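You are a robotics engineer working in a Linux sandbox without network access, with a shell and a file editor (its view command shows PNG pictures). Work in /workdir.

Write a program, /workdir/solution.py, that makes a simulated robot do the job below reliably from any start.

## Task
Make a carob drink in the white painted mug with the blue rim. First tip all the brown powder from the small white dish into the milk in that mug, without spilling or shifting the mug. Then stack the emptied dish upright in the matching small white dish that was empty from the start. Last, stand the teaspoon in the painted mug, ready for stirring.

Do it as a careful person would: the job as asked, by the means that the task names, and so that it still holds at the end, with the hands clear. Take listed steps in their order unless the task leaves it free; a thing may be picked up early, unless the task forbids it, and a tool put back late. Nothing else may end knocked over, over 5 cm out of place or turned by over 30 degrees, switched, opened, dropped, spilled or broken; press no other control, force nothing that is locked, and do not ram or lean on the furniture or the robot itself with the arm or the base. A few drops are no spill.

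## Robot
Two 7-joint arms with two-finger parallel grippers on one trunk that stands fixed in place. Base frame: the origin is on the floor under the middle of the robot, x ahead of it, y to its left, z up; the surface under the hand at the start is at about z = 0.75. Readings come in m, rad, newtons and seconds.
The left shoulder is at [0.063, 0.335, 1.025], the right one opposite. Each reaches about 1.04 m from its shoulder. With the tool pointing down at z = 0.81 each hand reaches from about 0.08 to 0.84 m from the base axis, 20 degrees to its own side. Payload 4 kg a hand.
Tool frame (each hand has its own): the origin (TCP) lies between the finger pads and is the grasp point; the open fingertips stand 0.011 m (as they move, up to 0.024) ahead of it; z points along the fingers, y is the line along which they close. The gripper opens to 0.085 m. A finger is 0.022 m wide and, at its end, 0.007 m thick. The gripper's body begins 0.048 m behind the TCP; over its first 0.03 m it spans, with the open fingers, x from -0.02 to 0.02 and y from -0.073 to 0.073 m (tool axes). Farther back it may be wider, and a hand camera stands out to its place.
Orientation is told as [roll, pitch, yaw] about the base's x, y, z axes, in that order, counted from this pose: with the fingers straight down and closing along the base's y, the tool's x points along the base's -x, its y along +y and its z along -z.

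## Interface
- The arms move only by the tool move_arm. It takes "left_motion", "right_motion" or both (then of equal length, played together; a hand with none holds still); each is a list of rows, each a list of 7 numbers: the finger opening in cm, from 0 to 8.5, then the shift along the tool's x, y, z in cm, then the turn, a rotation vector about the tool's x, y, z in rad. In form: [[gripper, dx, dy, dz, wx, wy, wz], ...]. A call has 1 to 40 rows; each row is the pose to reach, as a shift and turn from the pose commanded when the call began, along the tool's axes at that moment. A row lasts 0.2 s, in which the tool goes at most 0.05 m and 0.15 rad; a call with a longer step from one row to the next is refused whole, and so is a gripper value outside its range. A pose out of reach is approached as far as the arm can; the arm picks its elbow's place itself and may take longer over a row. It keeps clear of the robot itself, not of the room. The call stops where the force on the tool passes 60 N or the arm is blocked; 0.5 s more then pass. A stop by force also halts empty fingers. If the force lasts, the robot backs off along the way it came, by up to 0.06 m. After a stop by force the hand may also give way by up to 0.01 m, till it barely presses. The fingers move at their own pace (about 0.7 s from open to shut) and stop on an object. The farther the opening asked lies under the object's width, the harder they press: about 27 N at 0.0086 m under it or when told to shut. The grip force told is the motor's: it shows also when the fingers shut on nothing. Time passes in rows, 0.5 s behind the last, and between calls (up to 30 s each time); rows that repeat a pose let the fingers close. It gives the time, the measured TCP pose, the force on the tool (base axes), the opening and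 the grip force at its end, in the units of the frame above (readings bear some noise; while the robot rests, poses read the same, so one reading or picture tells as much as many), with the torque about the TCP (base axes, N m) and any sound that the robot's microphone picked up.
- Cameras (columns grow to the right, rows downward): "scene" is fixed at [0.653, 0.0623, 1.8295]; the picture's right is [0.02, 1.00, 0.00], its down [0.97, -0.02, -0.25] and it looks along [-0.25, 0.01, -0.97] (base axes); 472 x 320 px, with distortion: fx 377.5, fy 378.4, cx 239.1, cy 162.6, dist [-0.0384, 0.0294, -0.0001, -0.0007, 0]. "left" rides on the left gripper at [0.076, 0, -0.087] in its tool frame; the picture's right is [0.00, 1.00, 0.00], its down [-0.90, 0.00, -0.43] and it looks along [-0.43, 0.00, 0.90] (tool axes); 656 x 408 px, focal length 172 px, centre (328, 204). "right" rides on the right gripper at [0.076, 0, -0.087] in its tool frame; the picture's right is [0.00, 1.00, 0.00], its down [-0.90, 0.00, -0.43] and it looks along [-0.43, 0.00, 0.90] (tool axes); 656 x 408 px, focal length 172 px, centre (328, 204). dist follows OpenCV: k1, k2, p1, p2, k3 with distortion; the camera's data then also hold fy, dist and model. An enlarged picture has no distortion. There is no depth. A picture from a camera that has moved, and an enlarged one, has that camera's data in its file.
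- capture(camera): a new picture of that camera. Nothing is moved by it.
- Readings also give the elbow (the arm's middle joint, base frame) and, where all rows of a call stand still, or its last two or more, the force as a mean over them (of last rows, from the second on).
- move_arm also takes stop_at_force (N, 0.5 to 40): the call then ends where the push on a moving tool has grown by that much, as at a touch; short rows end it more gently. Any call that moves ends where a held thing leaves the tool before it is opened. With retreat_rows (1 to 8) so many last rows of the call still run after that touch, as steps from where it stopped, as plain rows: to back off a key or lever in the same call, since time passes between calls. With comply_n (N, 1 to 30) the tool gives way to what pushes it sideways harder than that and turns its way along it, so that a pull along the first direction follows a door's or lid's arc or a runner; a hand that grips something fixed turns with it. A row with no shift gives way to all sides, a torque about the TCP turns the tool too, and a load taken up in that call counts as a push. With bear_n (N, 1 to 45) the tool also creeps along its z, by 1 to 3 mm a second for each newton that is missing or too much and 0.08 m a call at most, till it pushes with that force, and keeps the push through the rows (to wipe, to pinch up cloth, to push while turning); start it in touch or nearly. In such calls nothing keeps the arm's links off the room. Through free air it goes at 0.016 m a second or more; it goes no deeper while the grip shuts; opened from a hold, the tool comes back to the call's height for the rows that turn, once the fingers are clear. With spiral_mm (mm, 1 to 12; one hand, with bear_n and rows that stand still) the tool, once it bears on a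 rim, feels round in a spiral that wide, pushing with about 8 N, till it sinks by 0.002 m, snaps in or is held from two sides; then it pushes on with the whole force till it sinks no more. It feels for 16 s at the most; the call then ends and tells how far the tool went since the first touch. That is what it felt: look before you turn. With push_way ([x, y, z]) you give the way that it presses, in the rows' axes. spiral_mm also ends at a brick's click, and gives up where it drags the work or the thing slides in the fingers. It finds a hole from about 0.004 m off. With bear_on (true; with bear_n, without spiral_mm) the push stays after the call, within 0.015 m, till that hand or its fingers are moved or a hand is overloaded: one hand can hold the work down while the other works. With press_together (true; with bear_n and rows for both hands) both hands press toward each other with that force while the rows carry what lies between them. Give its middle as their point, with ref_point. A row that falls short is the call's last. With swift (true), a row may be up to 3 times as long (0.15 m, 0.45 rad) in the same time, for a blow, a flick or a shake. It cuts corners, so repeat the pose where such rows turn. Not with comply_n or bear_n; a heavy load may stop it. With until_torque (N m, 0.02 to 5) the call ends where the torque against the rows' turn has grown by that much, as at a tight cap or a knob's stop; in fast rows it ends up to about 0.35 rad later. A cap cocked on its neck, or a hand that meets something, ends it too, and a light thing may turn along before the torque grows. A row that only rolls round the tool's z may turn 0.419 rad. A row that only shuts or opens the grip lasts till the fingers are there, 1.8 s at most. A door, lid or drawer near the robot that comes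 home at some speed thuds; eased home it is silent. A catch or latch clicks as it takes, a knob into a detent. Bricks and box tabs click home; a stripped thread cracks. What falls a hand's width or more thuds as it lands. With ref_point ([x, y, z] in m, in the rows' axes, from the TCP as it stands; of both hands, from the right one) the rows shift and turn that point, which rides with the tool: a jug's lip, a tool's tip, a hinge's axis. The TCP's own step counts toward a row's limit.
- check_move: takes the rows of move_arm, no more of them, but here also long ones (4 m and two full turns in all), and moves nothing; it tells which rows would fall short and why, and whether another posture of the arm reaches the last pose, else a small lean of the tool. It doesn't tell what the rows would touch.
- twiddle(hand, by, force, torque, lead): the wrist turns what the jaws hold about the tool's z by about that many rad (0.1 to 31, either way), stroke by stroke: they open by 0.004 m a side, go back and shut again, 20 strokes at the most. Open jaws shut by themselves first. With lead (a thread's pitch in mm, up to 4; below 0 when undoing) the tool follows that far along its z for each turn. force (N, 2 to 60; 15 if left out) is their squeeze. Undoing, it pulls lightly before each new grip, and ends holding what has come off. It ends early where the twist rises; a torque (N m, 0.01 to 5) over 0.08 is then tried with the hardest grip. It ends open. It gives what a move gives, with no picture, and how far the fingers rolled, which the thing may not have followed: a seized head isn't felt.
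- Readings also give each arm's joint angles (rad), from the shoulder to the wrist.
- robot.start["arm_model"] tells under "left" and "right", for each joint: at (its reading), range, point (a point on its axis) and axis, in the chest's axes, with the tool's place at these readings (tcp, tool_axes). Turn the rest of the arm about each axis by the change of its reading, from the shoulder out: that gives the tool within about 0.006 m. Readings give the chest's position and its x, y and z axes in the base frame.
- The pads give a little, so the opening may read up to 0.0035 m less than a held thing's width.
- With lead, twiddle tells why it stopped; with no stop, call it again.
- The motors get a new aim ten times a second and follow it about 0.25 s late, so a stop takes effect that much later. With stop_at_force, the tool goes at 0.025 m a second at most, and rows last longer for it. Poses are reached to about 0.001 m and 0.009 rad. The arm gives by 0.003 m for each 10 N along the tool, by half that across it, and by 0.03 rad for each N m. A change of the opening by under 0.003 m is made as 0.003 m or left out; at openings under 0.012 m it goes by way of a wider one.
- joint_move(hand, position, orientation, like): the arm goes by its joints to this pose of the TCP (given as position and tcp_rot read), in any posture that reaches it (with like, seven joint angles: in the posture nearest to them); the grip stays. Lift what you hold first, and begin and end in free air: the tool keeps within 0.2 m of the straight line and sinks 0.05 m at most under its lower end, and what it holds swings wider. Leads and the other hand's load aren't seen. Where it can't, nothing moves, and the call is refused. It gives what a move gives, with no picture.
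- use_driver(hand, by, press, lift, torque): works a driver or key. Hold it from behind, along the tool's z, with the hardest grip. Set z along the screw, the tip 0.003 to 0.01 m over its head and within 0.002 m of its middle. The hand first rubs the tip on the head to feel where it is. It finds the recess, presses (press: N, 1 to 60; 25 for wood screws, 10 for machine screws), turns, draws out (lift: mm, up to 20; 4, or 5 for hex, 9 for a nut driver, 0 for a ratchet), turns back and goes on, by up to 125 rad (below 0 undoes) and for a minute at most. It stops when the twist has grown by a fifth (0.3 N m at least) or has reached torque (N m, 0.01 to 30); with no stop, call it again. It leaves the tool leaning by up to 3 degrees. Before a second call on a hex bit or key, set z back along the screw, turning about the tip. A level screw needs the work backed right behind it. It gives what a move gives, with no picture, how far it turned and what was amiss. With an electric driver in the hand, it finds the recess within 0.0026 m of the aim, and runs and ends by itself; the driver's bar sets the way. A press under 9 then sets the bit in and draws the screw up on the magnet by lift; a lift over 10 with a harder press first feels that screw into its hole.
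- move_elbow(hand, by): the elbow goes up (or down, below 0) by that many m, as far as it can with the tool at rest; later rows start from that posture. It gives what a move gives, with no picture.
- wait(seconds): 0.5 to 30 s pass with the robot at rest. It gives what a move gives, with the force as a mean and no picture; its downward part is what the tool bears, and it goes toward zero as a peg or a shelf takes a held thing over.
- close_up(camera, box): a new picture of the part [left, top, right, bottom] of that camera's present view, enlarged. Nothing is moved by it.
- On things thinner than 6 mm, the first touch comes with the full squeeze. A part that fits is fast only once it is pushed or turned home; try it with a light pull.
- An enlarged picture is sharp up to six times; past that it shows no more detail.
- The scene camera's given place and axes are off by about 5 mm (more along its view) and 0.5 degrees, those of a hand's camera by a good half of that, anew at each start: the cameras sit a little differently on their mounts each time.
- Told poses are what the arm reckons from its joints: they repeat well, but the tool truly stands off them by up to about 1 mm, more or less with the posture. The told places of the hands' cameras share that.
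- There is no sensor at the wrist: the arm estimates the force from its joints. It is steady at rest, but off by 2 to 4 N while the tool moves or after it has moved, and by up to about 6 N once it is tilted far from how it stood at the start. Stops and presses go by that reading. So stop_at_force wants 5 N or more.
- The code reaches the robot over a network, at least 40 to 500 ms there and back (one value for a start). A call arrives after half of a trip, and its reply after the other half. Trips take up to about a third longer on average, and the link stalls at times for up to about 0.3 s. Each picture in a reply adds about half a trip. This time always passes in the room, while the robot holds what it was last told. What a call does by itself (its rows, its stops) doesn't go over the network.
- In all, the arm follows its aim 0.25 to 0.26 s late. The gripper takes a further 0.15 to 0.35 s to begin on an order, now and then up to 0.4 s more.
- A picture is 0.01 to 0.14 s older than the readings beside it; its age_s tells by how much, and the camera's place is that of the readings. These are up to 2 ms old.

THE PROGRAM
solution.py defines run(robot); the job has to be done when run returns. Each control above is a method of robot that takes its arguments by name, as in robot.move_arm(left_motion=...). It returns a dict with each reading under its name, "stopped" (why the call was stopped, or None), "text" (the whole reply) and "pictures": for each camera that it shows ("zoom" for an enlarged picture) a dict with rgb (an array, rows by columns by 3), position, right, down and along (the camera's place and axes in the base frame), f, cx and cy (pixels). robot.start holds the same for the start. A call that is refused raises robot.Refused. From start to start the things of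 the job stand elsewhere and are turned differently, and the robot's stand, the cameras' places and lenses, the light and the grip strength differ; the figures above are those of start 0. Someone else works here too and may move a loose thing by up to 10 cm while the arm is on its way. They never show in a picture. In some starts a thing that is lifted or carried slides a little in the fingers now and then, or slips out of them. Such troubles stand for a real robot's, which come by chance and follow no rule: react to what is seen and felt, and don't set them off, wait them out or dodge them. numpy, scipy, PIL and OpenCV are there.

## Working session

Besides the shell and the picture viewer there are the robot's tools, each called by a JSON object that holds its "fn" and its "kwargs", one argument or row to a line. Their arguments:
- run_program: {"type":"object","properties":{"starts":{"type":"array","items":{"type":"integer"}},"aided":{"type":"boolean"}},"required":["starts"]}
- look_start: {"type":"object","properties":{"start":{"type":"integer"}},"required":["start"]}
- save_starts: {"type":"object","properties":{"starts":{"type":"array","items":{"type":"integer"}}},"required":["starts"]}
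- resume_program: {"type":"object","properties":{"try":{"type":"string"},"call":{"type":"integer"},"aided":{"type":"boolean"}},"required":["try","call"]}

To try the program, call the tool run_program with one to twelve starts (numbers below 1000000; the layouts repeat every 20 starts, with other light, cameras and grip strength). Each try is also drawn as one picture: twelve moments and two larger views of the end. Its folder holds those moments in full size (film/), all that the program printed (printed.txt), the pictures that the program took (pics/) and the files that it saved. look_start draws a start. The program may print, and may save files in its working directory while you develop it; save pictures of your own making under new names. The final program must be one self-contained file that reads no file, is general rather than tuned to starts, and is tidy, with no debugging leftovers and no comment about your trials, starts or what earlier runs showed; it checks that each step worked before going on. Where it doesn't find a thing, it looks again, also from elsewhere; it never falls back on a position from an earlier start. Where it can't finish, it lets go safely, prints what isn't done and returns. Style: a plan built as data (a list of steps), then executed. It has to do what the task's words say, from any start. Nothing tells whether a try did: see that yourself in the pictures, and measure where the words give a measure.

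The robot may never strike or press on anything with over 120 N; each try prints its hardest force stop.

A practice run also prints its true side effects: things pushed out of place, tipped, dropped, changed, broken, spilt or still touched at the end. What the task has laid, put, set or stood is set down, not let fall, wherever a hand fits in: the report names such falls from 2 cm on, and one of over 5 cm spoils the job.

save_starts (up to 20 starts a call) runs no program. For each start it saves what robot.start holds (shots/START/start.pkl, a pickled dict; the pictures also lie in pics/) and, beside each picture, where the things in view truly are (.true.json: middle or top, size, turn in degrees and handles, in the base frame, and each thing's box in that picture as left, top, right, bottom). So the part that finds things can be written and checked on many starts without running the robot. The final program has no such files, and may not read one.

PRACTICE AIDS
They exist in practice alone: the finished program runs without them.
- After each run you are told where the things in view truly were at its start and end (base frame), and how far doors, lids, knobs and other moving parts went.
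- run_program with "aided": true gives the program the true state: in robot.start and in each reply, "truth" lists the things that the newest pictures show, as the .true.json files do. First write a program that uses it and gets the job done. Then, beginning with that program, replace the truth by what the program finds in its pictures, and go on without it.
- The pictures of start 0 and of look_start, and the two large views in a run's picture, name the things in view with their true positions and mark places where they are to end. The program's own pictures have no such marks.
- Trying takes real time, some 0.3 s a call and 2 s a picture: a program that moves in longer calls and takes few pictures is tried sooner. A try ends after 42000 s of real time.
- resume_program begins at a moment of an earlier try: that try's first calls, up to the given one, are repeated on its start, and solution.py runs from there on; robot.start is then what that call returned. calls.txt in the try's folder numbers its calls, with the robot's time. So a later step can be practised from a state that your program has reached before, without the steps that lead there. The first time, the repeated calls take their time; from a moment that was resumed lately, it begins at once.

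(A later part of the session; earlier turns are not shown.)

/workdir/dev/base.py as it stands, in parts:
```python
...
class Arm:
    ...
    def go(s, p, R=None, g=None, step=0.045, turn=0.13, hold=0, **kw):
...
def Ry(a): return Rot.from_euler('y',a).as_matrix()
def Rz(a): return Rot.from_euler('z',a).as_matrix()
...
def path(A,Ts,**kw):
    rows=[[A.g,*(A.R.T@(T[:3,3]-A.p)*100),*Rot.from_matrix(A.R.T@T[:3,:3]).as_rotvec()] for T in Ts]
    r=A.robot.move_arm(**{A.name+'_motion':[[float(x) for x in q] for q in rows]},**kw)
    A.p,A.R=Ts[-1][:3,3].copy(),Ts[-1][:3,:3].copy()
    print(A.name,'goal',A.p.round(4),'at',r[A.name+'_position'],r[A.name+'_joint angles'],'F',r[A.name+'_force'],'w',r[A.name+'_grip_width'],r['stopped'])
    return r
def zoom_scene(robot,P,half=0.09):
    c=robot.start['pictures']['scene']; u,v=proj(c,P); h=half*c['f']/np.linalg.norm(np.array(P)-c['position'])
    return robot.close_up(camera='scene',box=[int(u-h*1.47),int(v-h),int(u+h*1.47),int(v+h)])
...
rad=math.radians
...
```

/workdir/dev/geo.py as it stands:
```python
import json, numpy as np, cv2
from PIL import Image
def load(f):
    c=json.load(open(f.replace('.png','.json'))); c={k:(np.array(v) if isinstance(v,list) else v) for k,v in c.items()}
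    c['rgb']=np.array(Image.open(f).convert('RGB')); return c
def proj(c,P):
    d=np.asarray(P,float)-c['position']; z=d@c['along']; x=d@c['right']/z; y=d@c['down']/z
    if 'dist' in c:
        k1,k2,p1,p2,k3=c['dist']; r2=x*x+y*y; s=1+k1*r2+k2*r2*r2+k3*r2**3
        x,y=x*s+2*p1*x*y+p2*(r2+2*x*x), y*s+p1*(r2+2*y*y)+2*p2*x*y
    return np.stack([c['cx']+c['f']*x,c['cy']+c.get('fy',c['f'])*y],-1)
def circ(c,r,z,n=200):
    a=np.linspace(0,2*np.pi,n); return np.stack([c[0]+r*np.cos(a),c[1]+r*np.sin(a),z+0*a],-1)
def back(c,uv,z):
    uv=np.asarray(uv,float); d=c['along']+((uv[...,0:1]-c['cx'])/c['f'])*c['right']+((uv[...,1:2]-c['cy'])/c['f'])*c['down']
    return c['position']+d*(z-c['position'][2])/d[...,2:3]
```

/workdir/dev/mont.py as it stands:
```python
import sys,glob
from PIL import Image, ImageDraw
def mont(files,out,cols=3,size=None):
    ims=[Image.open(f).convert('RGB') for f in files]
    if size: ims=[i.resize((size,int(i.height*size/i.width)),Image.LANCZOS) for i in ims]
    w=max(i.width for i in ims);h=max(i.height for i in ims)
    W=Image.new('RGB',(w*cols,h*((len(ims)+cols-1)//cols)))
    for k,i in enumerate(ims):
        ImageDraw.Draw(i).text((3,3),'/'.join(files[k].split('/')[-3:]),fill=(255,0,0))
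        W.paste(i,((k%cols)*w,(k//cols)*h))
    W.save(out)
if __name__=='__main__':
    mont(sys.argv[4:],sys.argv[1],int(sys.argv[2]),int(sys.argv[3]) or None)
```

{"fn": "resume_program", "kwargs": {
  "try": "008_start13",
  "call": 6,
  "aided": true
}}

```text
start 13: the program ran to its end; ended at 48 s after 22 calls; force stops 0; side effects: none; picture: runs/009_start13/film.png
truly, at the start (base frame, m): small dish middle [0.687, 0.103, 0.763], turned 51.0 degrees; painted mug middle [0.528, 0.117, 0.801], turned 66.0 degrees; small dish middle [0.816, 0.172, 0.763], turned -93.0 degrees; teaspoon middle [0.614, -0.25, 0.757], turned 106.0 degrees
truly, at the end (base frame, m): small dish middle [0.687, 0.103, 0.763], turned 51.0 degrees; painted mug middle [0.528, 0.117, 0.801], turned 66.0 degrees; small dish middle [0.816, 0.172, 0.763], turned -93.0 degrees; teaspoon middle [0.531, 0.112, 0.819], turned -133.0 degrees; lid middle [0.935, 0.264, 0.849], turned -75.0 degrees; kitchen scale middle [0.855, 0.489, 0.759], turned -87.0 degrees; carob jar middle [0.935, 0.264, 0.801], turned -75.0 degrees
754] at [0.6291, -0.2998, 0.7751] [-0.332, 1.026, -0.63, 1.309, 0.469, 0.993, 1.538] F [-1.3, 1.1, 1.5] w 0.0244 None
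right goal [ 0.6291 -0.2998  0.7754] at [0.6292, -0.2998, 0.7754] [-0.332, 1.026, -0.63, 1.309, 0.469, 0.995, 1.538] F [-1.2, 1.0, 2.7] w 0.0092 None
right goal [ 0.6285 -0.3004  0.8253] at [0.6281, -0.3002, 0.8252] [-0.337, 0.956, -0.654, 1.274, 0.436, 1.098, 1.55] F [-2.1, 0.4, -1.1] w 0.0092 None
   truth [('teaspoon', [0.613, -0.25, 0.807], 107.0, 0, [0.799, 0.814])]
left goal [0.55 0.3  1.  ] at [0.5503, 0.3004, 0.9996] [0.213, 0.473, 0.246, 1.4, -0.115, 1.286, 1.679] F [0.1, 1.4, -1.6] w 0.0852 None
left goal [0.55 0.3  0.93] at [0.5504, 0.3001, 0.9299] [-0.503, 0.976, -0.065, 1.368, -0.895, 1.632, 2.456] F [-1.0, 3.2, 0.2] w 0.0852 None
right goal [ 0.6285 -0.3004  1.0253] at [0.6283, -0.3002, 1.0259] [-0.298, 0.778, -0.705, 0.918, 0.333, 1.587, 1.609] F [-0.7, 1.4, 0.7] w 0.0092 None
right goal [0.5249 0.1045 1.0032] at [0.5243, 0.1049, 1.0019] [0.197, 0.682, -0.744, 2.169, 2.925, 0.874, 0.555] F [-2.8, 2.1, 0.3] w 0.0092 None
   truth [('teaspoon', [0.531, 0.112, 0.948], -133.0, 80, [0.878, 1.018])]
right goal [0.5218 0.1015 0.9022] at [0.5211, 0.1014, 0.9004] [0.257, 0.895, -0.665, 2.18, 2.983, 1.0, 0.583] F [-0.4, 0.8, 1.1] w 0.0092 None
EXTRA ["stopped in row 15 (right hand): the force on the tool changed by as much as was asked; the commanded pose now lies on the row's line, as far along as the tool got"]
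right goal [0.5218 0.1015 0.8672] at [0.5228, 0.102, 0.8777] [0.269, 0.967, -0.644, 2.176, 3.025, 1.066, 0.583] F [-3.5, 0.6, 1.5] w 0.0092 stopped in row 15 (right hand): the force on the tool changed by as much as was asked; the commanded pose now lies on the row's line, as far along as the tool got
[0.52182989 0.10145393 0.87223416]
   truth [('painted mug', [0.528, 0.117, 0.801], 66.0, 0, [0.75, 0.853]), ('teaspoon', [0.525, 0.105, 0.824], -133.0, 74, [0.755, 0.893])]
right goal [0.5228 0.102  0.8777] at [0.5217, 0.1014, 0.8778] [0.267, 0.96, -0.646, 2.176, 3.016, 1.052, 0.583] F [-3.9, 0.6, 1.9] w 0.03 None
   truth [('painted mug', [0.528, 0.117, 0.801], 66.0, 0, [0.75, 0.853]), ('teaspoon', [0.531, 0.112, 0.819], -133.0, 64, [0.753, 0.886])]
right goal [0.4836 0.063  0.901 ] at [0.4831, 0.062, 0.9019] [0.227, 0.874, -0.674, 2.354, 3.009, 1.141, 0.553] F [-1.9, 1.1, -0.4] w 0.03 None
   truth [('painted mug', [0.528, 0.117, 0.801], 66.0, 0, [0.75, 0.853]), ('teaspoon', [0.531, 0.112, 0.819], -133.0, 64, [0.753, 0.886])]
```

```bash
cd /workdir; head -7 runs/009_start13/printed.txt | cut -c1-250;  python3 dev/mont.py /tmp/m.png 4 400 $(ls runs/009_start13/pics/*.png | tail -8); python3 dev/mont.py /tmp/m.png 1 0 /tmp/m2.png /tmp/m.png
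```

```text
right goal [ 0.6285 -0.3004  0.8253] at [0.6286, -0.3006, 0.8254] [-0.346, 0.956, -0.661, 1.279, 0.438, 1.091, 1.548] F [-2.9, 1.1, 0.4] w 0.0244 None
right goal [ 0.6285 -0.3004  0.7803] at [0.6278, -0.2997, 0.78] [-0.335, 1.018, -0.634, 1.309, 0.466, 1.002, 1.539] F [-1.9, -0.5, -0.2] w 0.0244 None
EXTRA ["stopped in row 11 (right hand): the force on the tool changed by as much as was asked; the commanded pose now lies on the row's line, as far along as the tool got"]
right goal [ 0.6285 -0.3004  0.7693] at [0.6291, -0.2998, 0.7751] [-0.332, 1.026, -0.63, 1.307, 0.469, 0.995, 1.538] F [-1.3, 1.1, 2.1] w 0.0244 stopped in row 11 (right hand): the force on the tool changed by as much as was asked; the commanded pose
time_s: 18.0
left_position: [0.3421, 0.1564, 1.1909]
left_tcp_rot: [0.0, 0.0, 0.0]
```

View /tmp/m.png

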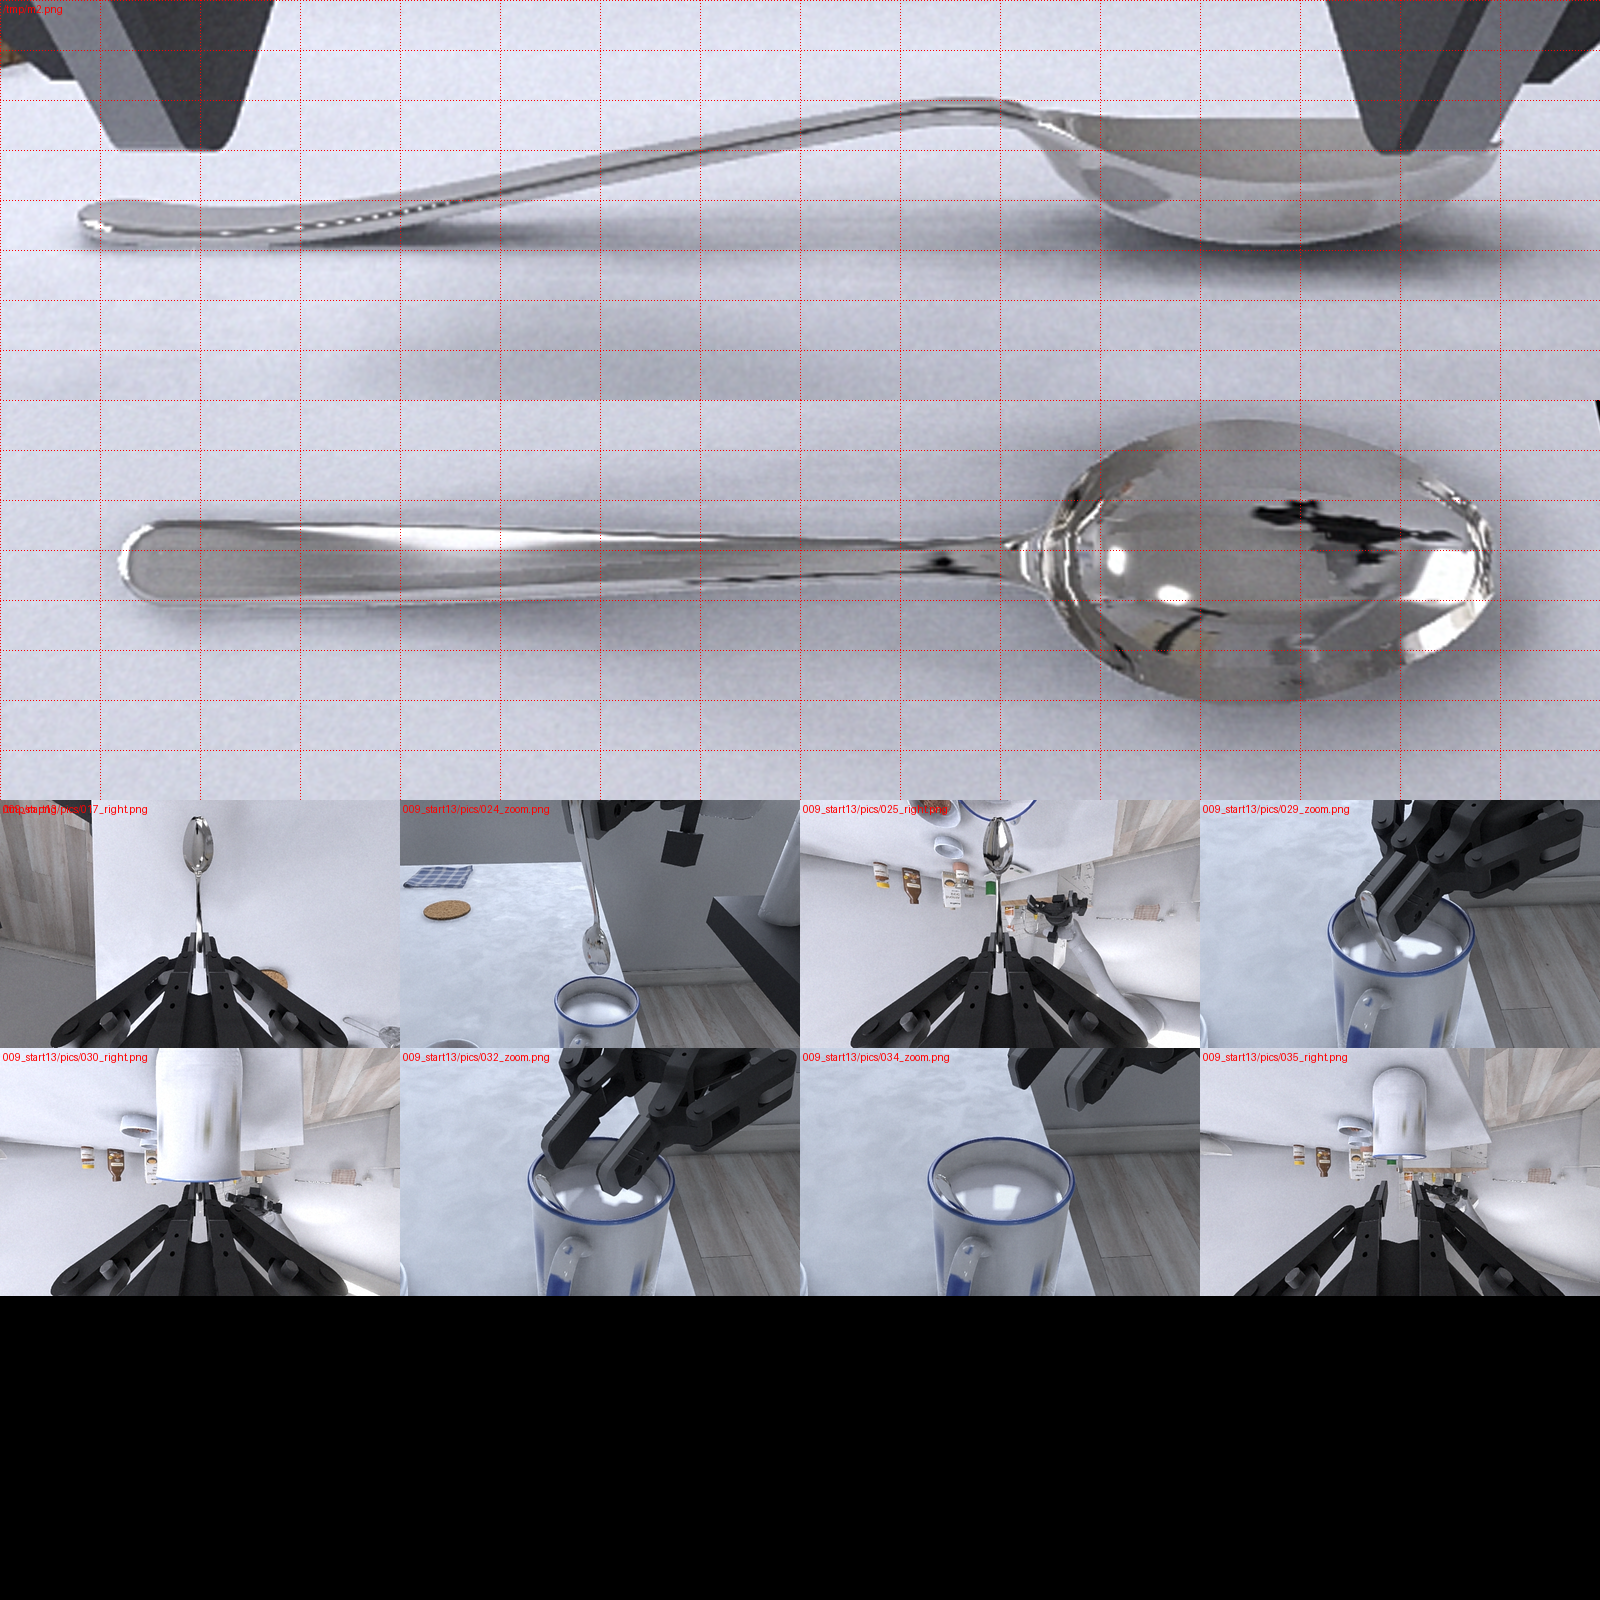

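```bash
cd /workdir; cat > dev/kin_test.py <<'EOF'
import re,pickle,numpy as np,ast
from scipy.spatial.transform import Rotation as Rot
def fk(m,q):
    R=np.eye(3);t=np.array([0,0,1.0247]);P=[];A=[]
    for i in range(7):
        a=np.array(m['axis'][i]);p=np.array(m['point'][i]);P.append(R@p+t);A.append(R@a)
        Ri=Rot.from_rotvec(a*(q[i]-m['at'][i])).as_matrix(); t=t+R@(p-Ri@p);R=R@Ri
    return R@np.array(m['tcp'])+t,R@np.array(m['tool_axes']).T,np.array(P),np.array(A)
def track(m,q,p1,R1,k=0,W=np.ones(7)):
    p0,R0,_,_=fk(m,q);w=Rot.from_matrix(R1@R0.T).as_rotvec();n=int(max(np.linalg.norm(p1-p0)/0.01,np.linalg.norm(w)/0.03))+2
    for s in list(np.linspace(0,1,n))+[1,1]:
        p,R,P,A=fk(m,q);e=np.r_[p0+s*(p1-p0)-p,Rot.from_matrix(Rot.from_rotvec(w*s).as_matrix()@R0@R.T).as_rotvec()]
        J=np.c_[np.cross(A,p-P),A].T
        q=q+W*(J.T@np.linalg.solve((J*W)@J.T+1e-4*np.eye(6),e))
    return q
for st,runs,h in [(0,['003_start0','005_start0','006_start0'],'left'),(13,['008_start13'],'right')]:
    m=pickle.load(open(f'shots/{st}/start.pkl','rb'))['arm_model'][h]
    Q=[np.array(m['at'])]
    for r in runs:
        for l in open(f'runs/{r}/printed.txt'):
            if l.startswith(h):
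                for g in re.findall(r'\[[^\]]*\]',l):
                    if g.count(',')==6: Q.append(np.array(ast.literal_eval(g)))
    qq=Q[0]
    for a,b in zip(Q,Q[1:]):
        p,R,P,_=fk(m,b); q=track(m,a,p,R); qq=track(m,qq,p,R)
        if abs(a-b).max()>0.08: print(b,'step err',abs(q-b).max().round(2),'accum',abs(qq-b).max().round(2),np.linalg.norm(fk(m,qq)[2][3]-P[3]).round(3))
EOF
python3 dev/kin_test.py
python3 - <<'EOF'
import sys; sys.path.insert(0,'/workdir/dev')
from geo import *
rows=[]
for s in range(6):
    r=[]
    for h in ['left','right']:
        c=load(f'/workdir/shots/{s}/pics/000_{h}.png'); print(c['f'],c['cx'],c['cy'],'dist' in c,end='; ')
        r.append(cv2.resize(c['rgb'][215:265,235:425],None,fx=3,fy=3,interpolation=cv2.INTER_CUBIC))
    rows.append(np.hstack(r))
Image.fromarray(np.vstack(rows)).save('/tmp/m.png')
EOF
```

```text
[ 0.136  0.745  0.007  1.573 -1.22   0.651  1.623] step err 0.16 accum 0.16 0.029
[ 0.052  0.972 -0.129  1.602 -1.496  0.513  2.044] step err 0.0 accum 0.2 0.042
[ 0.124  0.745 -0.012  1.573 -1.206  0.639  1.62 ] step err 0.01 accum 0.18 0.031
[ 0.133  0.536 -0.033  1.892 -1.072  0.625  1.815] step err 0.01 accum 0.2 0.031
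[ 0.337  0.469  0.089  1.876 -0.853  0.539  1.571] step err 0.0 accum 0.18 0.025
[ 0.607  0.438  0.279  1.857 -0.593  0.496  1.278] step err 0.0 accum 0.15 0.02
[ 0.897  0.452  0.503  1.822 -0.34   0.517  1.   ] step err 0.0 accum 0.13 0.02
[ 1.154  0.517  0.702  1.773 -0.145  0.576  0.777] step err 0.0 accum 0.14 0.022
[ 1.351  0.623  0.864  1.719 -0.044  0.651  0.656] step err 0.02 accum 0.13 0.022
[1.466 0.744 0.946 1.646 0.044 0.749 0.562] step err 0.01 accum 0.14 0.025
[1.543 0.876 0.997 1.569 0.112 0.85  0.492] step err 0.01 accum 0.14 0.027
[1.583 1.009 1.016 1.475 0.164 0.965 0.45 ] step err 0.01 accum 0.14 0.029
[1.611 1.145 1.031 1.384 0.216 1.075 0.419] step err 0.0 accum 0.14 0.03
[1.621 1.274 1.052 1.278 0.248 1.194 0.433] step err 0.01 accum 0.12 0.026
[1.62  1.403 1.063 1.178 0.304 1.306 0.429] step err 0.01 accum 0.12 0.026
[1.609 1.524 1.068 1.077 0.361 1.415 0.454] step err 0.0 accum 0.12 0.025
[-0.042  0.635 -0.148  1.888 -1.194  0.721  1.972] step err 0.31 accum 0.02 0.004
[-0.04   1.042 -0.433  0.93   0.389  1.241  2.819] step err 0.02 accum 0.02 0.002
[ 0.368  0.634  0.463  2.316  0.641 -0.7    2.63 ] step err 0.23 accum 0.25 0.046
[ 0.365  0.874  0.468  2.351  0.504 -0.953  2.723] step err 0.0 accum 0.22 0.054
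[-0.157  1.103 -0.89   0.965  0.787  1.365  2.866] step err 0.07 accum 0.34 0.052
[-0.463  1.049 -0.756  1.178  0.321  1.185  1.702] step err 0.0 accum 0.37 0.065
[-0.396  0.867 -0.789  0.82   0.227  1.662  1.676] step err 0.02 accum 0.39 0.046
[ 0.712  0.607 -0.55   1.81   1.73   1.033  0.984] step err 0.01 accum 0.39 0.063
[ 0.665  0.745 -0.536  1.756  1.696  0.918  1.023] step err 0.01 accum 0.36 0.067
[ 0.686  0.822 -0.503  1.777  1.796  0.922  0.904] step err 0.0 accum 0.35 0.07
[ 0.723  0.707 -0.545  1.861  1.695  0.967  0.918] step err 0.01 accum 0.36 0.066
171.7 328.0 204.0 False; 171.7 328.0 204.0 False; 171.7 328.0 204.0 False; 171.7 328.0 204.0 False; 171.7 328.0 204.0 False; 171.7 328.0 204.0 False; 171.7 328.0 204.0 False; 171.7 328.0 204.0 False; 171.7 328.0 204.0 False; 171.7 328.0 204.0 False; 171.7 328.0 204.0 False; 171.7 328.0 204.0 False; 
```

View /tmp/m.png

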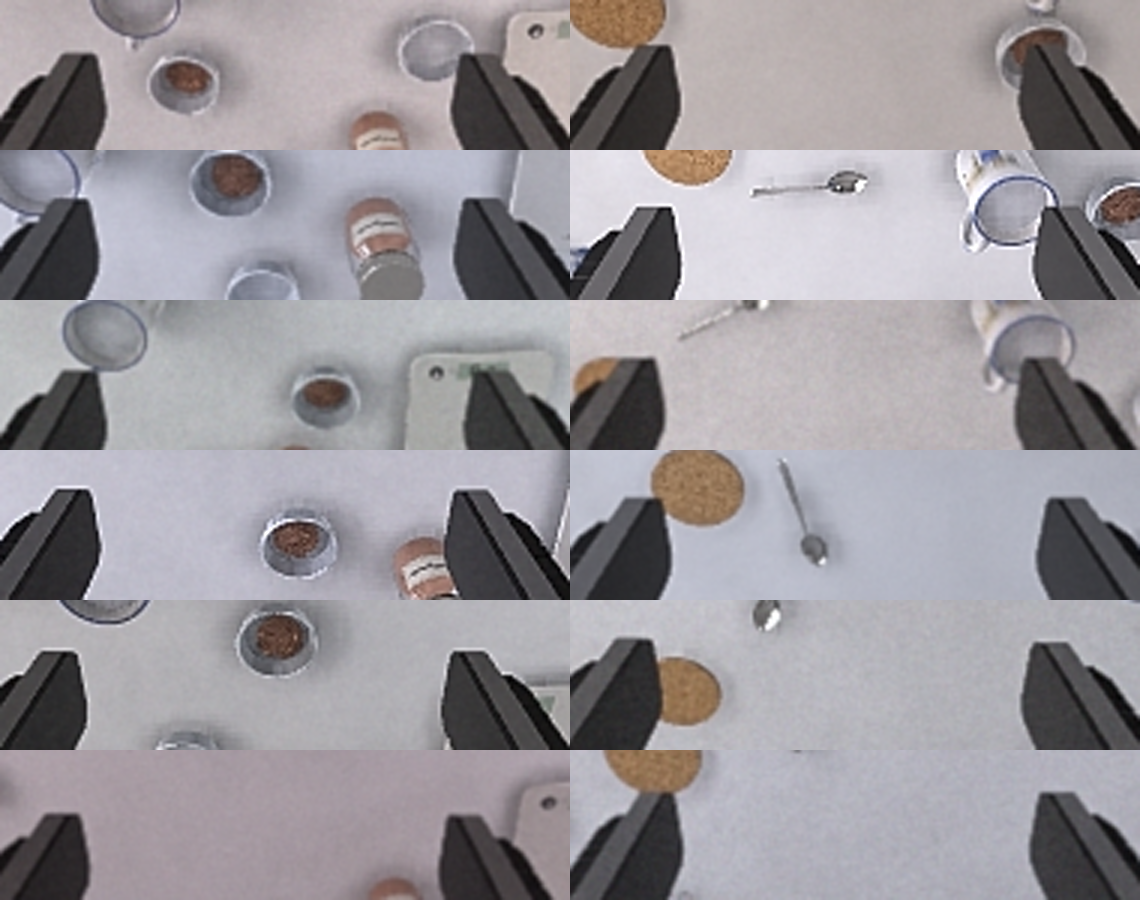

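```bash
cd /workdir; python3 - <<'EOF'
src=open('dev/kin_test.py').read().split('for st,runs')[0]; exec(src); exec(open('dev/base.py').read())
for p,az,lean in [((0.38,0.42,1.10),-30,40),((0.40,0.40,1.10),-25,40),((0.40,0.42,1.08),-30,35)]:
  for st in [0,3,9]:
    for h,s in [('left',1),('right',-1)]:
        m=pickle.load(open(f'shots/{st}/start.pkl','rb'))['arm_model'][h]
        q=track(m,np.array(m['at']),np.array(p)*[1,s,1],Rz(s*rad(az))@Ry(-rad(lean))@Rz(np.pi)@R0)
        P=fk(m,q)[2]
        if st==0 or h=='left': print(p,h,q.round(2),P[3].round(2),P[5].round(2))
EOF
cat dev/base.py > solution.py; cat >> solution.py <<'EOF'
def run(robot):
    L = Arm(robot,'left'); Rr = Arm(robot,'right'); out={}; truth={}
    def keep(name,r):
        out[name]=list(r['pictures'].values())[0]
        for t in r['truth']: truth[(t['name'],tuple(t['centre']))]=t
    import io,contextlib
    with contextlib.redirect_stdout(io.StringIO()):
        for A,s in [(L,1),(Rr,-1)]:
            r=A.go([0.38,0.42*s,1.10],Rz(-s*rad(30))@Ry(-rad(40))@Rz(np.pi)@R0)
    out['state']={k:v for k,v in r.items() if k not in('pictures','truth')}; out['arm_model']=robot.start['arm_model']
    keep('scene',robot.capture(camera='scene'))
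    for h in ['left','right']:
        keep(h,robot.capture(camera=h)); keep(h+'_fingers',robot.close_up(camera=h,box=[228,190,428,314]))
    for i,(u,v) in enumerate([(0,0),(212,0),(0,144),(212,144)]):
        keep(f'tile{i}',robot.close_up(camera='scene',box=[u,v,u+260,v+176]))
    for i,t in enumerate([t for t in truth.values() if t['name'] in('small dish','painted mug','teaspoon')]):
        try: keep(f'near{i}',zoom_scene(robot,t['centre'],0.1))
        except robot.Refused as e: print('refused',e)
    out['truth']=list(truth.values())
    pickle.dump(out,open('survey.pkl','wb'))
EOF
```

```text
(0.38, 0.42, 1.1) left [-0.18 -0.19  0.61  2.06 -0.63  1.12  1.56] [-0.02  0.32  1.44] [0.21 0.52 1.34]
(0.38, 0.42, 1.1) right [-0.84 -0.14  0.06  2.05 -0.73  1.22  1.69] [ 0.02 -0.29  1.44] [ 0.21 -0.52  1.34]
(0.38, 0.42, 1.1) left [-0.6  -0.15  0.27  2.05 -0.71  1.19  1.65] [0.01 0.3  1.44] [0.21 0.52 1.34]
(0.38, 0.42, 1.1) left [-0.15 -0.19  0.64  2.06 -0.63  1.12  1.55] [-0.02  0.33  1.44] [0.21 0.52 1.34]
(0.4, 0.4, 1.1) left [-0.15 -0.23  0.49  2.09 -0.61  0.98  1.36] [-0.03  0.32  1.44] [0.22 0.48 1.34]
(0.4, 0.4, 1.1) right [-0.79 -0.18 -0.01  2.08 -0.75  1.09  1.52] [ 0.   -0.28  1.44] [ 0.22 -0.48  1.34]
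(0.4, 0.4, 1.1) left [-0.54 -0.19  0.19  2.09 -0.7   1.05  1.47] [-0.01  0.29  1.44] [0.22 0.48 1.34]
(0.4, 0.4, 1.1) left [-0.13 -0.23  0.51  2.09 -0.61  0.98  1.36] [-0.03  0.32  1.44] [0.22 0.48 1.34]
(0.4, 0.42, 1.08) left [-0.12 -0.12  0.58  2.03 -0.58  1.07  1.48] [0.01 0.33 1.44] [0.25 0.51 1.33]
(0.4, 0.42, 1.08) right [-0.76 -0.09  0.01  2.02 -0.66  1.12  1.56] [ 0.03 -0.31  1.44] [ 0.25 -0.51  1.33]
(0.4, 0.42, 1.08) left [-0.52 -0.09  0.22  2.02 -0.64  1.1   1.54] [0.02 0.32 1.44] [0.25 0.51 1.33]
(0.4, 0.42, 1.08) left [-0.09 -0.13  0.6   2.03 -0.58  1.06  1.47] [0.01 0.33 1.44] [0.25 0.51 1.33]
```

{"fn": "run_program", "kwargs": {
  "starts": [15,11],
  "aided": true
}}

```text
start 15: the program ran to its end; ended at 11 s after 15 calls; force stops 0; side effects: none; picture: runs/010_start15/film.png
truly, at the start (base frame, m): small dish middle [0.676, 0.425, 0.763], turned 0.0 degrees; painted mug middle [0.486, -0.01, 0.801], turned 174.0 degrees; small dish middle [0.935, 0.261, 0.763], turned 57.0 degrees; teaspoon middle [0.685, -0.111, 0.757], turned 37.0 degrees
truly, at the end (base frame, m): small dish middle [0.676, 0.425, 0.763], turned 0.0 degrees; painted mug middle [0.486, -0.01, 0.801], turned 174.0 degrees; small dish middle [0.935, 0.261, 0.763], turned 57.0 degrees; teaspoon middle [0.685, -0.111, 0.757], turned 37.0 degrees

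start 11: the program ran to its end; ended at 15 s after 15 calls; force stops 0; side effects: none; picture: runs/010_start11/film.png
truly, at the start (base frame, m): small dish middle [0.428, 0.089, 0.763], turned 152.0 degrees; painted mug middle [0.542, -0.057, 0.801], turned 164.0 degrees; small dish middle [0.784, 0.07, 0.763], turned -33.0 degrees; teaspoon middle [0.354, -0.12, 0.757], turned 36.0 degrees; lid middle [0.704, 0.225, 0.849], turned -75.0 degrees
truly, at the end (base frame, m): small dish middle [0.428, 0.089, 0.763], turned 152.0 degrees; painted mug middle [0.542, -0.057, 0.801], turned 164.0 degrees; small dish middle [0.784, 0.07, 0.763], turned -33.0 degrees; teaspoon middle [0.354, -0.12, 0.757], turned 36.0 degrees; kitchen scale tare button middle [0.541, 0.39, 0.769], slid to -0.0 (shut 0.0, open 0.002); coaster middle [0.564, -0.435, 0.753], turned -78.0 degrees; kitchen scale middle [0.624, 0.45, 0.759], turned -87.0 degrees
truly, parts that move: kitchen scale tare button slides from 0 (shut) to 2 (open) mm: -0 at the start, -0 to -0 on the way, -0 at the end
```

```bash
cd /workdir; ls runs/010*/ runs/010*/pics | tr '\n' ' '; python3 dev/mont.py /tmp/m.png 3 600 $(for r in runs/010* runs/011*; do ls $r/pics/*.png | grep -v 000_ | head -4 | grep -v zoom; done) $(ls runs/010*/pics/*zoom.png | head -2)
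```

```text
runs/010_start11/: calls.txt film film.png pics printed.txt solution.py survey.pkl  runs/010_start11/pics: 000_left.json 000_left.png 000_right.json 000_right.png 000_scene.json 000_scene.png 004_scene.json 004_scene.png 005_left.json 005_left.png 006_zoom.json 006_zoom.png 007_right.json 007_right.png 008_zoom.json 008_zoom.png 009_zoom.json 009_zoom.png 010_zoom.json 010_zoom.png 011_zoom.json 011_zoom.png 012_zoom.json 012_zoom.png 013_zoom.json 013_zoom.png 014_zoom.json 014_zoom.png 015_zoom.json 015_zoom.png 016_zoom.json 016_zoom.png  runs/010_start15/: calls.txt film film.png pics printed.txt solution.py survey.pkl  runs/010_start15/pics: 000_left.json 000_left.png 000_right.json 000_right.png 000_scene.json 000_scene.png 004_scene.json 004_scene.png 005_left.json 005_left.png 006_zoom.json 006_zoom.png 007_right.json 007_right.png 008_zoom.json 008_zoom.png 009_zoom.json 009_zoom.png 010_zoom.json 010_zoom.png 011_zoom.json 011_zoom.png 012_zoom.json 012_zoom.png 013_zoom.json 013_zoom.png 014_zoom.json 014_zoom.png 015_zoom.json 015_zoom.png 016_zoom.json 016_zoom.png ls: cannot access 'runs/011*/pics/*.png': No such file or directory
```

View /tmp/m.png

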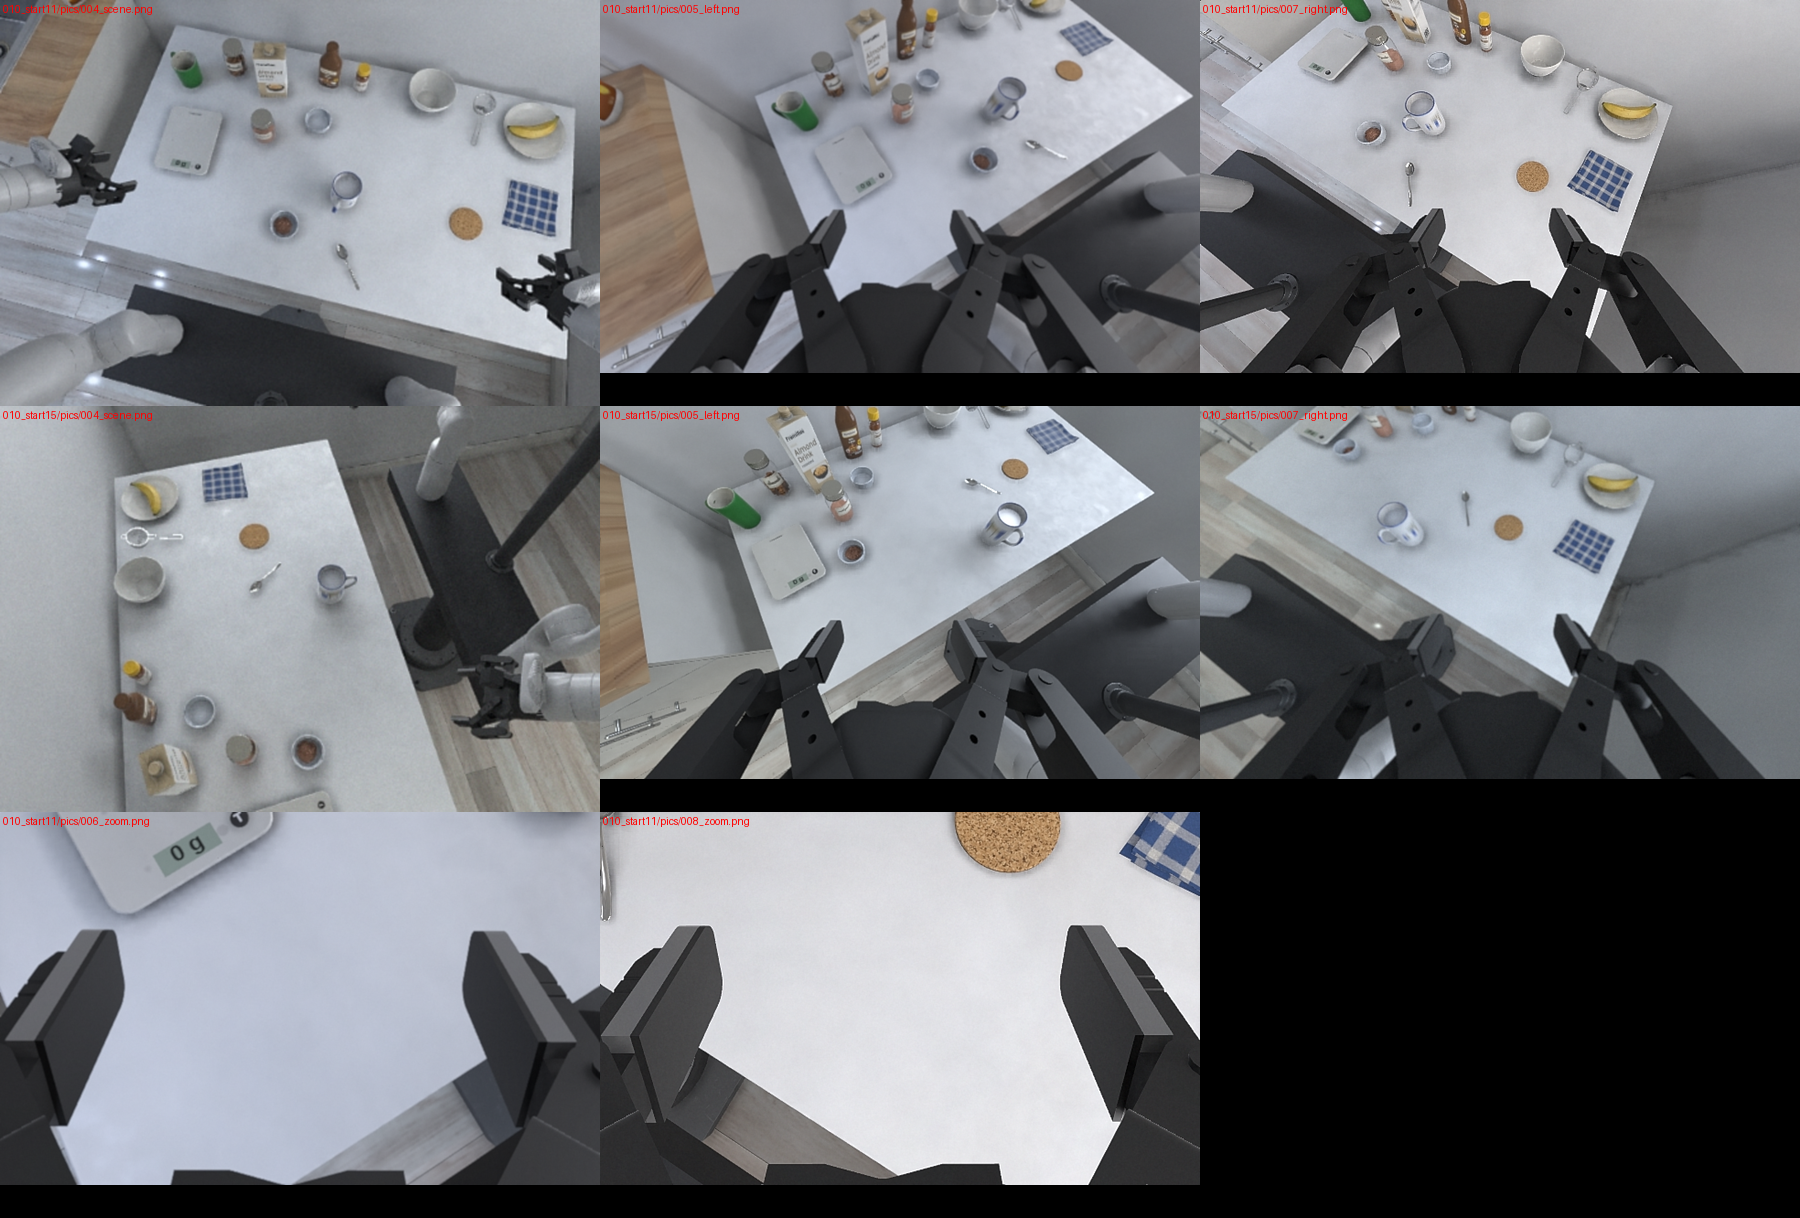

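```bash
cd /workdir; python3 - <<'EOF'
s=open('solution.py').read()
s=s.replace("Ry(-rad(40))@Rz(np.pi)","Ry(-rad(48))@Rz(np.pi)")
s=s.replace("    import io,contextlib\n","    for h in ['left','right']: keep(h+'_fingers0',robot.close_up(camera=h,box=[228,190,428,314]))\n    import io,contextlib\n")
s=s.replace("keep(h,robot.capture(camera=h));","keep(h,robot.capture(camera=h)); keep(h+'_wide',robot.close_up(camera=h,box=[128,10,528,259]));")
open('solution.py','w').write(s); open('dev/collect.py','w').write(s)
EOF
```

```text
(no output)
```

{"fn": "run_program", "kwargs": {
  "starts": [0,1,2,3,4,5,6,7,8,9],
  "aided": true
}}

```text
start 0: the program ran to its end; ended at 18 s after 19 calls; force stops 0; side effects: none; picture: runs/011_start0/film.png
truly, at the start (base frame, m): small dish middle [0.659, 0.037, 0.763], turned -174.0 degrees; painted mug middle [0.516, 0.014, 0.801], turned -12.0 degrees; small dish middle [0.61, 0.329, 0.763], turned -108.0 degrees; teaspoon middle [0.458, -0.193, 0.757], turned -92.0 degrees
truly, at the end (base frame, m): small dish middle [0.659, 0.037, 0.763], turned -174.0 degrees; painted mug middle [0.516, 0.014, 0.801], turned -12.0 degrees; small dish middle [0.61, 0.329, 0.763], turned -108.0 degrees; teaspoon middle [0.458, -0.193, 0.757], turned -92.0 degrees; kitchen scale tare button middle [0.584, 0.44, 0.769], slid to -0.0 (shut 0.0, open 0.002); coaster middle [0.607, -0.385, 0.753], turned -78.0 degrees
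truly, parts that move: kitchen scale tare button slides from 0 (shut) to 2 (open) mm: -0 at the start, -0 to -0 on the way, -0 at the end

start 1: the program ran to its end; ended at 19 s after 19 calls; force stops 0; side effects: none; picture: runs/011_start1/film.png
truly, at the start (base frame, m): small dish middle [0.621, 0.168, 0.763], turned 136.0 degrees; painted mug middle [0.578, 0.0, 0.801], turned -28.0 degrees; small dish middle [0.777, 0.199, 0.763], turned 44.0 degrees; teaspoon middle [0.595, -0.201, 0.757], turned 100.0 degrees; lid middle [0.683, 0.325, 0.849], turned -75.0 degrees
truly, at the end (base frame, m): small dish middle [0.621, 0.168, 0.763], turned 136.0 degrees; painted mug middle [0.578, 0.0, 0.801], turned -28.0 degrees; small dish middle [0.777, 0.199, 0.763], turned 44.0 degrees; teaspoon middle [0.595, -0.201, 0.757], turned 100.0 degrees; kitchen scale tare button middle [0.52, 0.49, 0.769], slid to -0.0 (shut 0.0, open 0.002); coaster middle [0.543, -0.335, 0.753], turned -78.0 degrees; lid middle [0.683, 0.325, 0.849], turned -75.0 degrees; kitchen scale middle [0.603, 0.55, 0.759], turned -87.0 degrees; carob jar middle [0.683, 0.325, 0.801], turned -75.0 degrees
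truly, parts that move: kitchen scale tare button slides from 0 (shut) to 2 (open) mm: -0 at the start, -0 to -0 on the way, -0 at the end

start 2: the program ran to its end; ended at 18 s after 19 calls; force stops 0; side effects: none; picture: runs/011_start2/film.png
truly, at the start (base frame, m): small dish middle [0.721, 0.309, 0.763], turned -148.0 degrees; painted mug middle [0.592, 0.079, 0.801], turned -23.0 degrees; small dish middle [0.878, 0.157, 0.763], turned -43.0 degrees; teaspoon middle [0.59, -0.236, 0.757], turned 121.0 degrees
truly, at the end (base frame, m): small dish middle [0.721, 0.309, 0.763], turned -148.0 degrees; painted mug middle [0.592, 0.079, 0.801], turned -23.0 degrees; small dish middle [0.878, 0.157, 0.763], turned -43.0 degrees; teaspoon middle [0.59, -0.236, 0.757], turned 121.0 degrees
truly, parts that move: kitchen scale tare button slides from 0 (shut) to 2 (open) mm: -0 at the start, -0 to -0 on the way, -0 at the end

start 3: the program ran to its end; ended at 15 s after 19 calls; force stops 0; side effects: none; picture: runs/011_start3/film.png
truly, at the start (base frame, m): small dish middle [0.742, 0.132, 0.763], turned -61.0 degrees; painted mug middle [0.476, -0.185, 0.801], turned 22.0 degrees; small dish middle [0.514, 0.324, 0.763], turned -38.0 degrees; teaspoon middle [0.668, -0.275, 0.757], turned 17.0 degrees
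truly, at the end (base frame, m): small dish middle [0.742, 0.132, 0.763], turned -61.0 degrees; painted mug middle [0.476, -0.185, 0.801], turned 22.0 degrees; small dish middle [0.514, 0.324, 0.763], turned -38.0 degrees; teaspoon middle [0.668, -0.275, 0.757], turned 17.0 degrees; kitchen scale tare button middle [0.612, 0.441, 0.769], slid to -0.0 (shut 0.0, open 0.002); coaster middle [0.635, -0.385, 0.753], turned -78.0 degrees
truly, parts that move: kitchen scale tare button slides from 0 (shut) to 2 (open) mm: -0 at the start, -0 to -0 on the way, -0 at the end

start 4: the program ran to its end; ended at 16 s after 19 calls; force stops 0; side effects: none; picture: runs/011_start4/film.png
truly, at the start (base frame, m): small dish middle [0.637, 0.214, 0.763], turned 110.0 degrees; painted mug middle [0.525, 0.053, 0.801], turned -83.0 degrees; small dish middle [0.813, 0.105, 0.763], turned -113.0 degrees; teaspoon middle [0.59, -0.258, 0.757], turned -19.0 degrees
truly, at the end (base frame, m): small dish middle [0.637, 0.214, 0.763], turned 110.0 degrees; painted mug middle [0.525, 0.053, 0.801], turned -83.0 degrees; small dish middle [0.813, 0.105, 0.763], turned -113.0 degrees; teaspoon middle [0.59, -0.258, 0.757], turned -19.0 degrees

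start 5: the program ran to its end; ended at 21 s after 19 calls; force stops 0; side effects: none; picture: runs/011_start5/film.png
truly, at the start (base frame, m): small dish middle [0.401, 0.132, 0.763], turned 128.0 degrees; painted mug middle [0.429, -0.006, 0.801], turned 31.0 degrees; small dish middle [0.851, 0.169, 0.763], turned 36.0 degrees; teaspoon middle [0.558, -0.191, 0.757], turned 8.0 degrees
truly, at the end (base frame, m): small dish middle [0.401, 0.132, 0.763], turned 128.0 degrees; painted mug middle [0.429, -0.006, 0.801], turned 31.0 degrees; small dish middle [0.851, 0.169, 0.763], turned 36.0 degrees; teaspoon middle [0.558, -0.191, 0.757], turned 8.0 degrees; kitchen scale tare button middle [0.611, 0.49, 0.769], slid to -0.0 (shut 0.0, open 0.002); coaster middle [0.634, -0.335, 0.753], turned -78.0 degrees
truly, parts that move: kitchen scale tare button slides from 0 (shut) to 2 (open) mm: -0 at the start, -0 to -0 on the way, -0 at the end

start 6: the program ran to its end; ended at 17 s after 19 calls; force stops 0; side effects: none; picture: runs/011_start6/film.png
truly, at the start (base frame, m): small dish middle [0.602, 0.283, 0.763], turned 81.0 degrees; painted mug middle [0.539, -0.063, 0.801], turned 79.0 degrees; small dish middle [0.725, 0.109, 0.763], turned -63.0 degrees; teaspoon middle [0.414, -0.146, 0.757], turned 92.0 degrees
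truly, at the end (base frame, m): small dish middle [0.602, 0.283, 0.763], turned 81.0 degrees; painted mug middle [0.539, -0.063, 0.801], turned 79.0 degrees; small dish middle [0.725, 0.109, 0.763], turned -63.0 degrees; teaspoon middle [0.414, -0.146, 0.757], turned 92.0 degrees
truly, parts that move: kitchen scale tare button slides from 0 (shut) to 2 (open) mm: -0 at the start, -0 to -0 on the way, -0 at the end

start 7: the program ran to its end; ended at 14 s after 19 calls; force stops 0; side effects: none; picture: runs/011_start7/film.png
truly, at the start (base frame, m): small dish middle [0.456, 0.294, 0.763], turned -97.0 degrees; painted mug middle [0.501, 0.066, 0.801], turned 3.0 degrees; small dish middle [0.676, 0.063, 0.763], turned -28.0 degrees; teaspoon middle [0.451, -0.34, 0.757], turned -151.0 degrees
truly, at the end (base frame, m): small dish middle [0.456, 0.294, 0.763], turned -97.0 degrees; painted mug middle [0.501, 0.066, 0.801], turned 3.0 degrees; small dish middle [0.676, 0.063, 0.763], turned -28.0 degrees; teaspoon middle [0.451, -0.34, 0.757], turned -151.0 degrees; kitchen scale tare button middle [0.566, 0.44, 0.769], slid to -0.0 (shut 0.0, open 0.002); coaster middle [0.589, -0.385, 0.753], turned -78.0 degrees; kitchen scale middle [0.649, 0.5, 0.759], turned -87.0 degrees
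truly, parts that move: kitchen scale tare button slides from 0 (shut) to 2 (open) mm: -0 at the start, -0 to -0 on the way, -0 at the end

start 8: the program ran to its end; ended at 14 s after 19 calls; force stops 0; side effects: none; picture: runs/011_start8/film.png
truly, at the start (base frame, m): small dish middle [0.436, 0.194, 0.763], turned -113.0 degrees; painted mug middle [0.496, -0.105, 0.801], turned -108.0 degrees; small dish middle [0.529, 0.339, 0.763], turned 85.0 degrees; teaspoon middle [0.756, -0.135, 0.757], turned -42.0 degrees
truly, at the end (base frame, m): small dish middle [0.436, 0.194, 0.763], turned -113.0 degrees; painted mug middle [0.496, -0.105, 0.801], turned -108.0 degrees; small dish middle [0.529, 0.339, 0.763], turned 85.0 degrees; teaspoon middle [0.756, -0.135, 0.757], turned -42.0 degrees

start 9: the program ran to its end; ended at 15 s after 19 calls; force stops 0; side effects: none; picture: runs/011_start9/film.png
truly, at the start (base frame, m): small dish middle [0.52, 0.3, 0.763], turned -3.0 degrees; painted mug middle [0.576, 0.045, 0.801], turned 81.0 degrees; small dish middle [0.743, 0.108, 0.763], turned 137.0 degrees; teaspoon middle [0.434, 0.091, 0.757], turned -79.0 degrees
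truly, at the end (base frame, m): small dish middle [0.52, 0.3, 0.763], turned -3.0 degrees; painted mug middle [0.576, 0.045, 0.801], turned 81.0 degrees; small dish middle [0.743, 0.108, 0.763], turned 137.0 degrees; teaspoon middle [0.434, 0.091, 0.757], turned -79.0 degrees; kitchen scale tare button middle [0.588, 0.49, 0.769], slid to -0.0 (shut 0.0, open 0.002); coaster middle [0.611, -0.335, 0.753], turned -78.0 degrees
truly, parts that move: kitchen scale tare button slides from 0 (shut) to 2 (open) mm: -0 at the start, -0 to -0 on the way, -0 at the end
```

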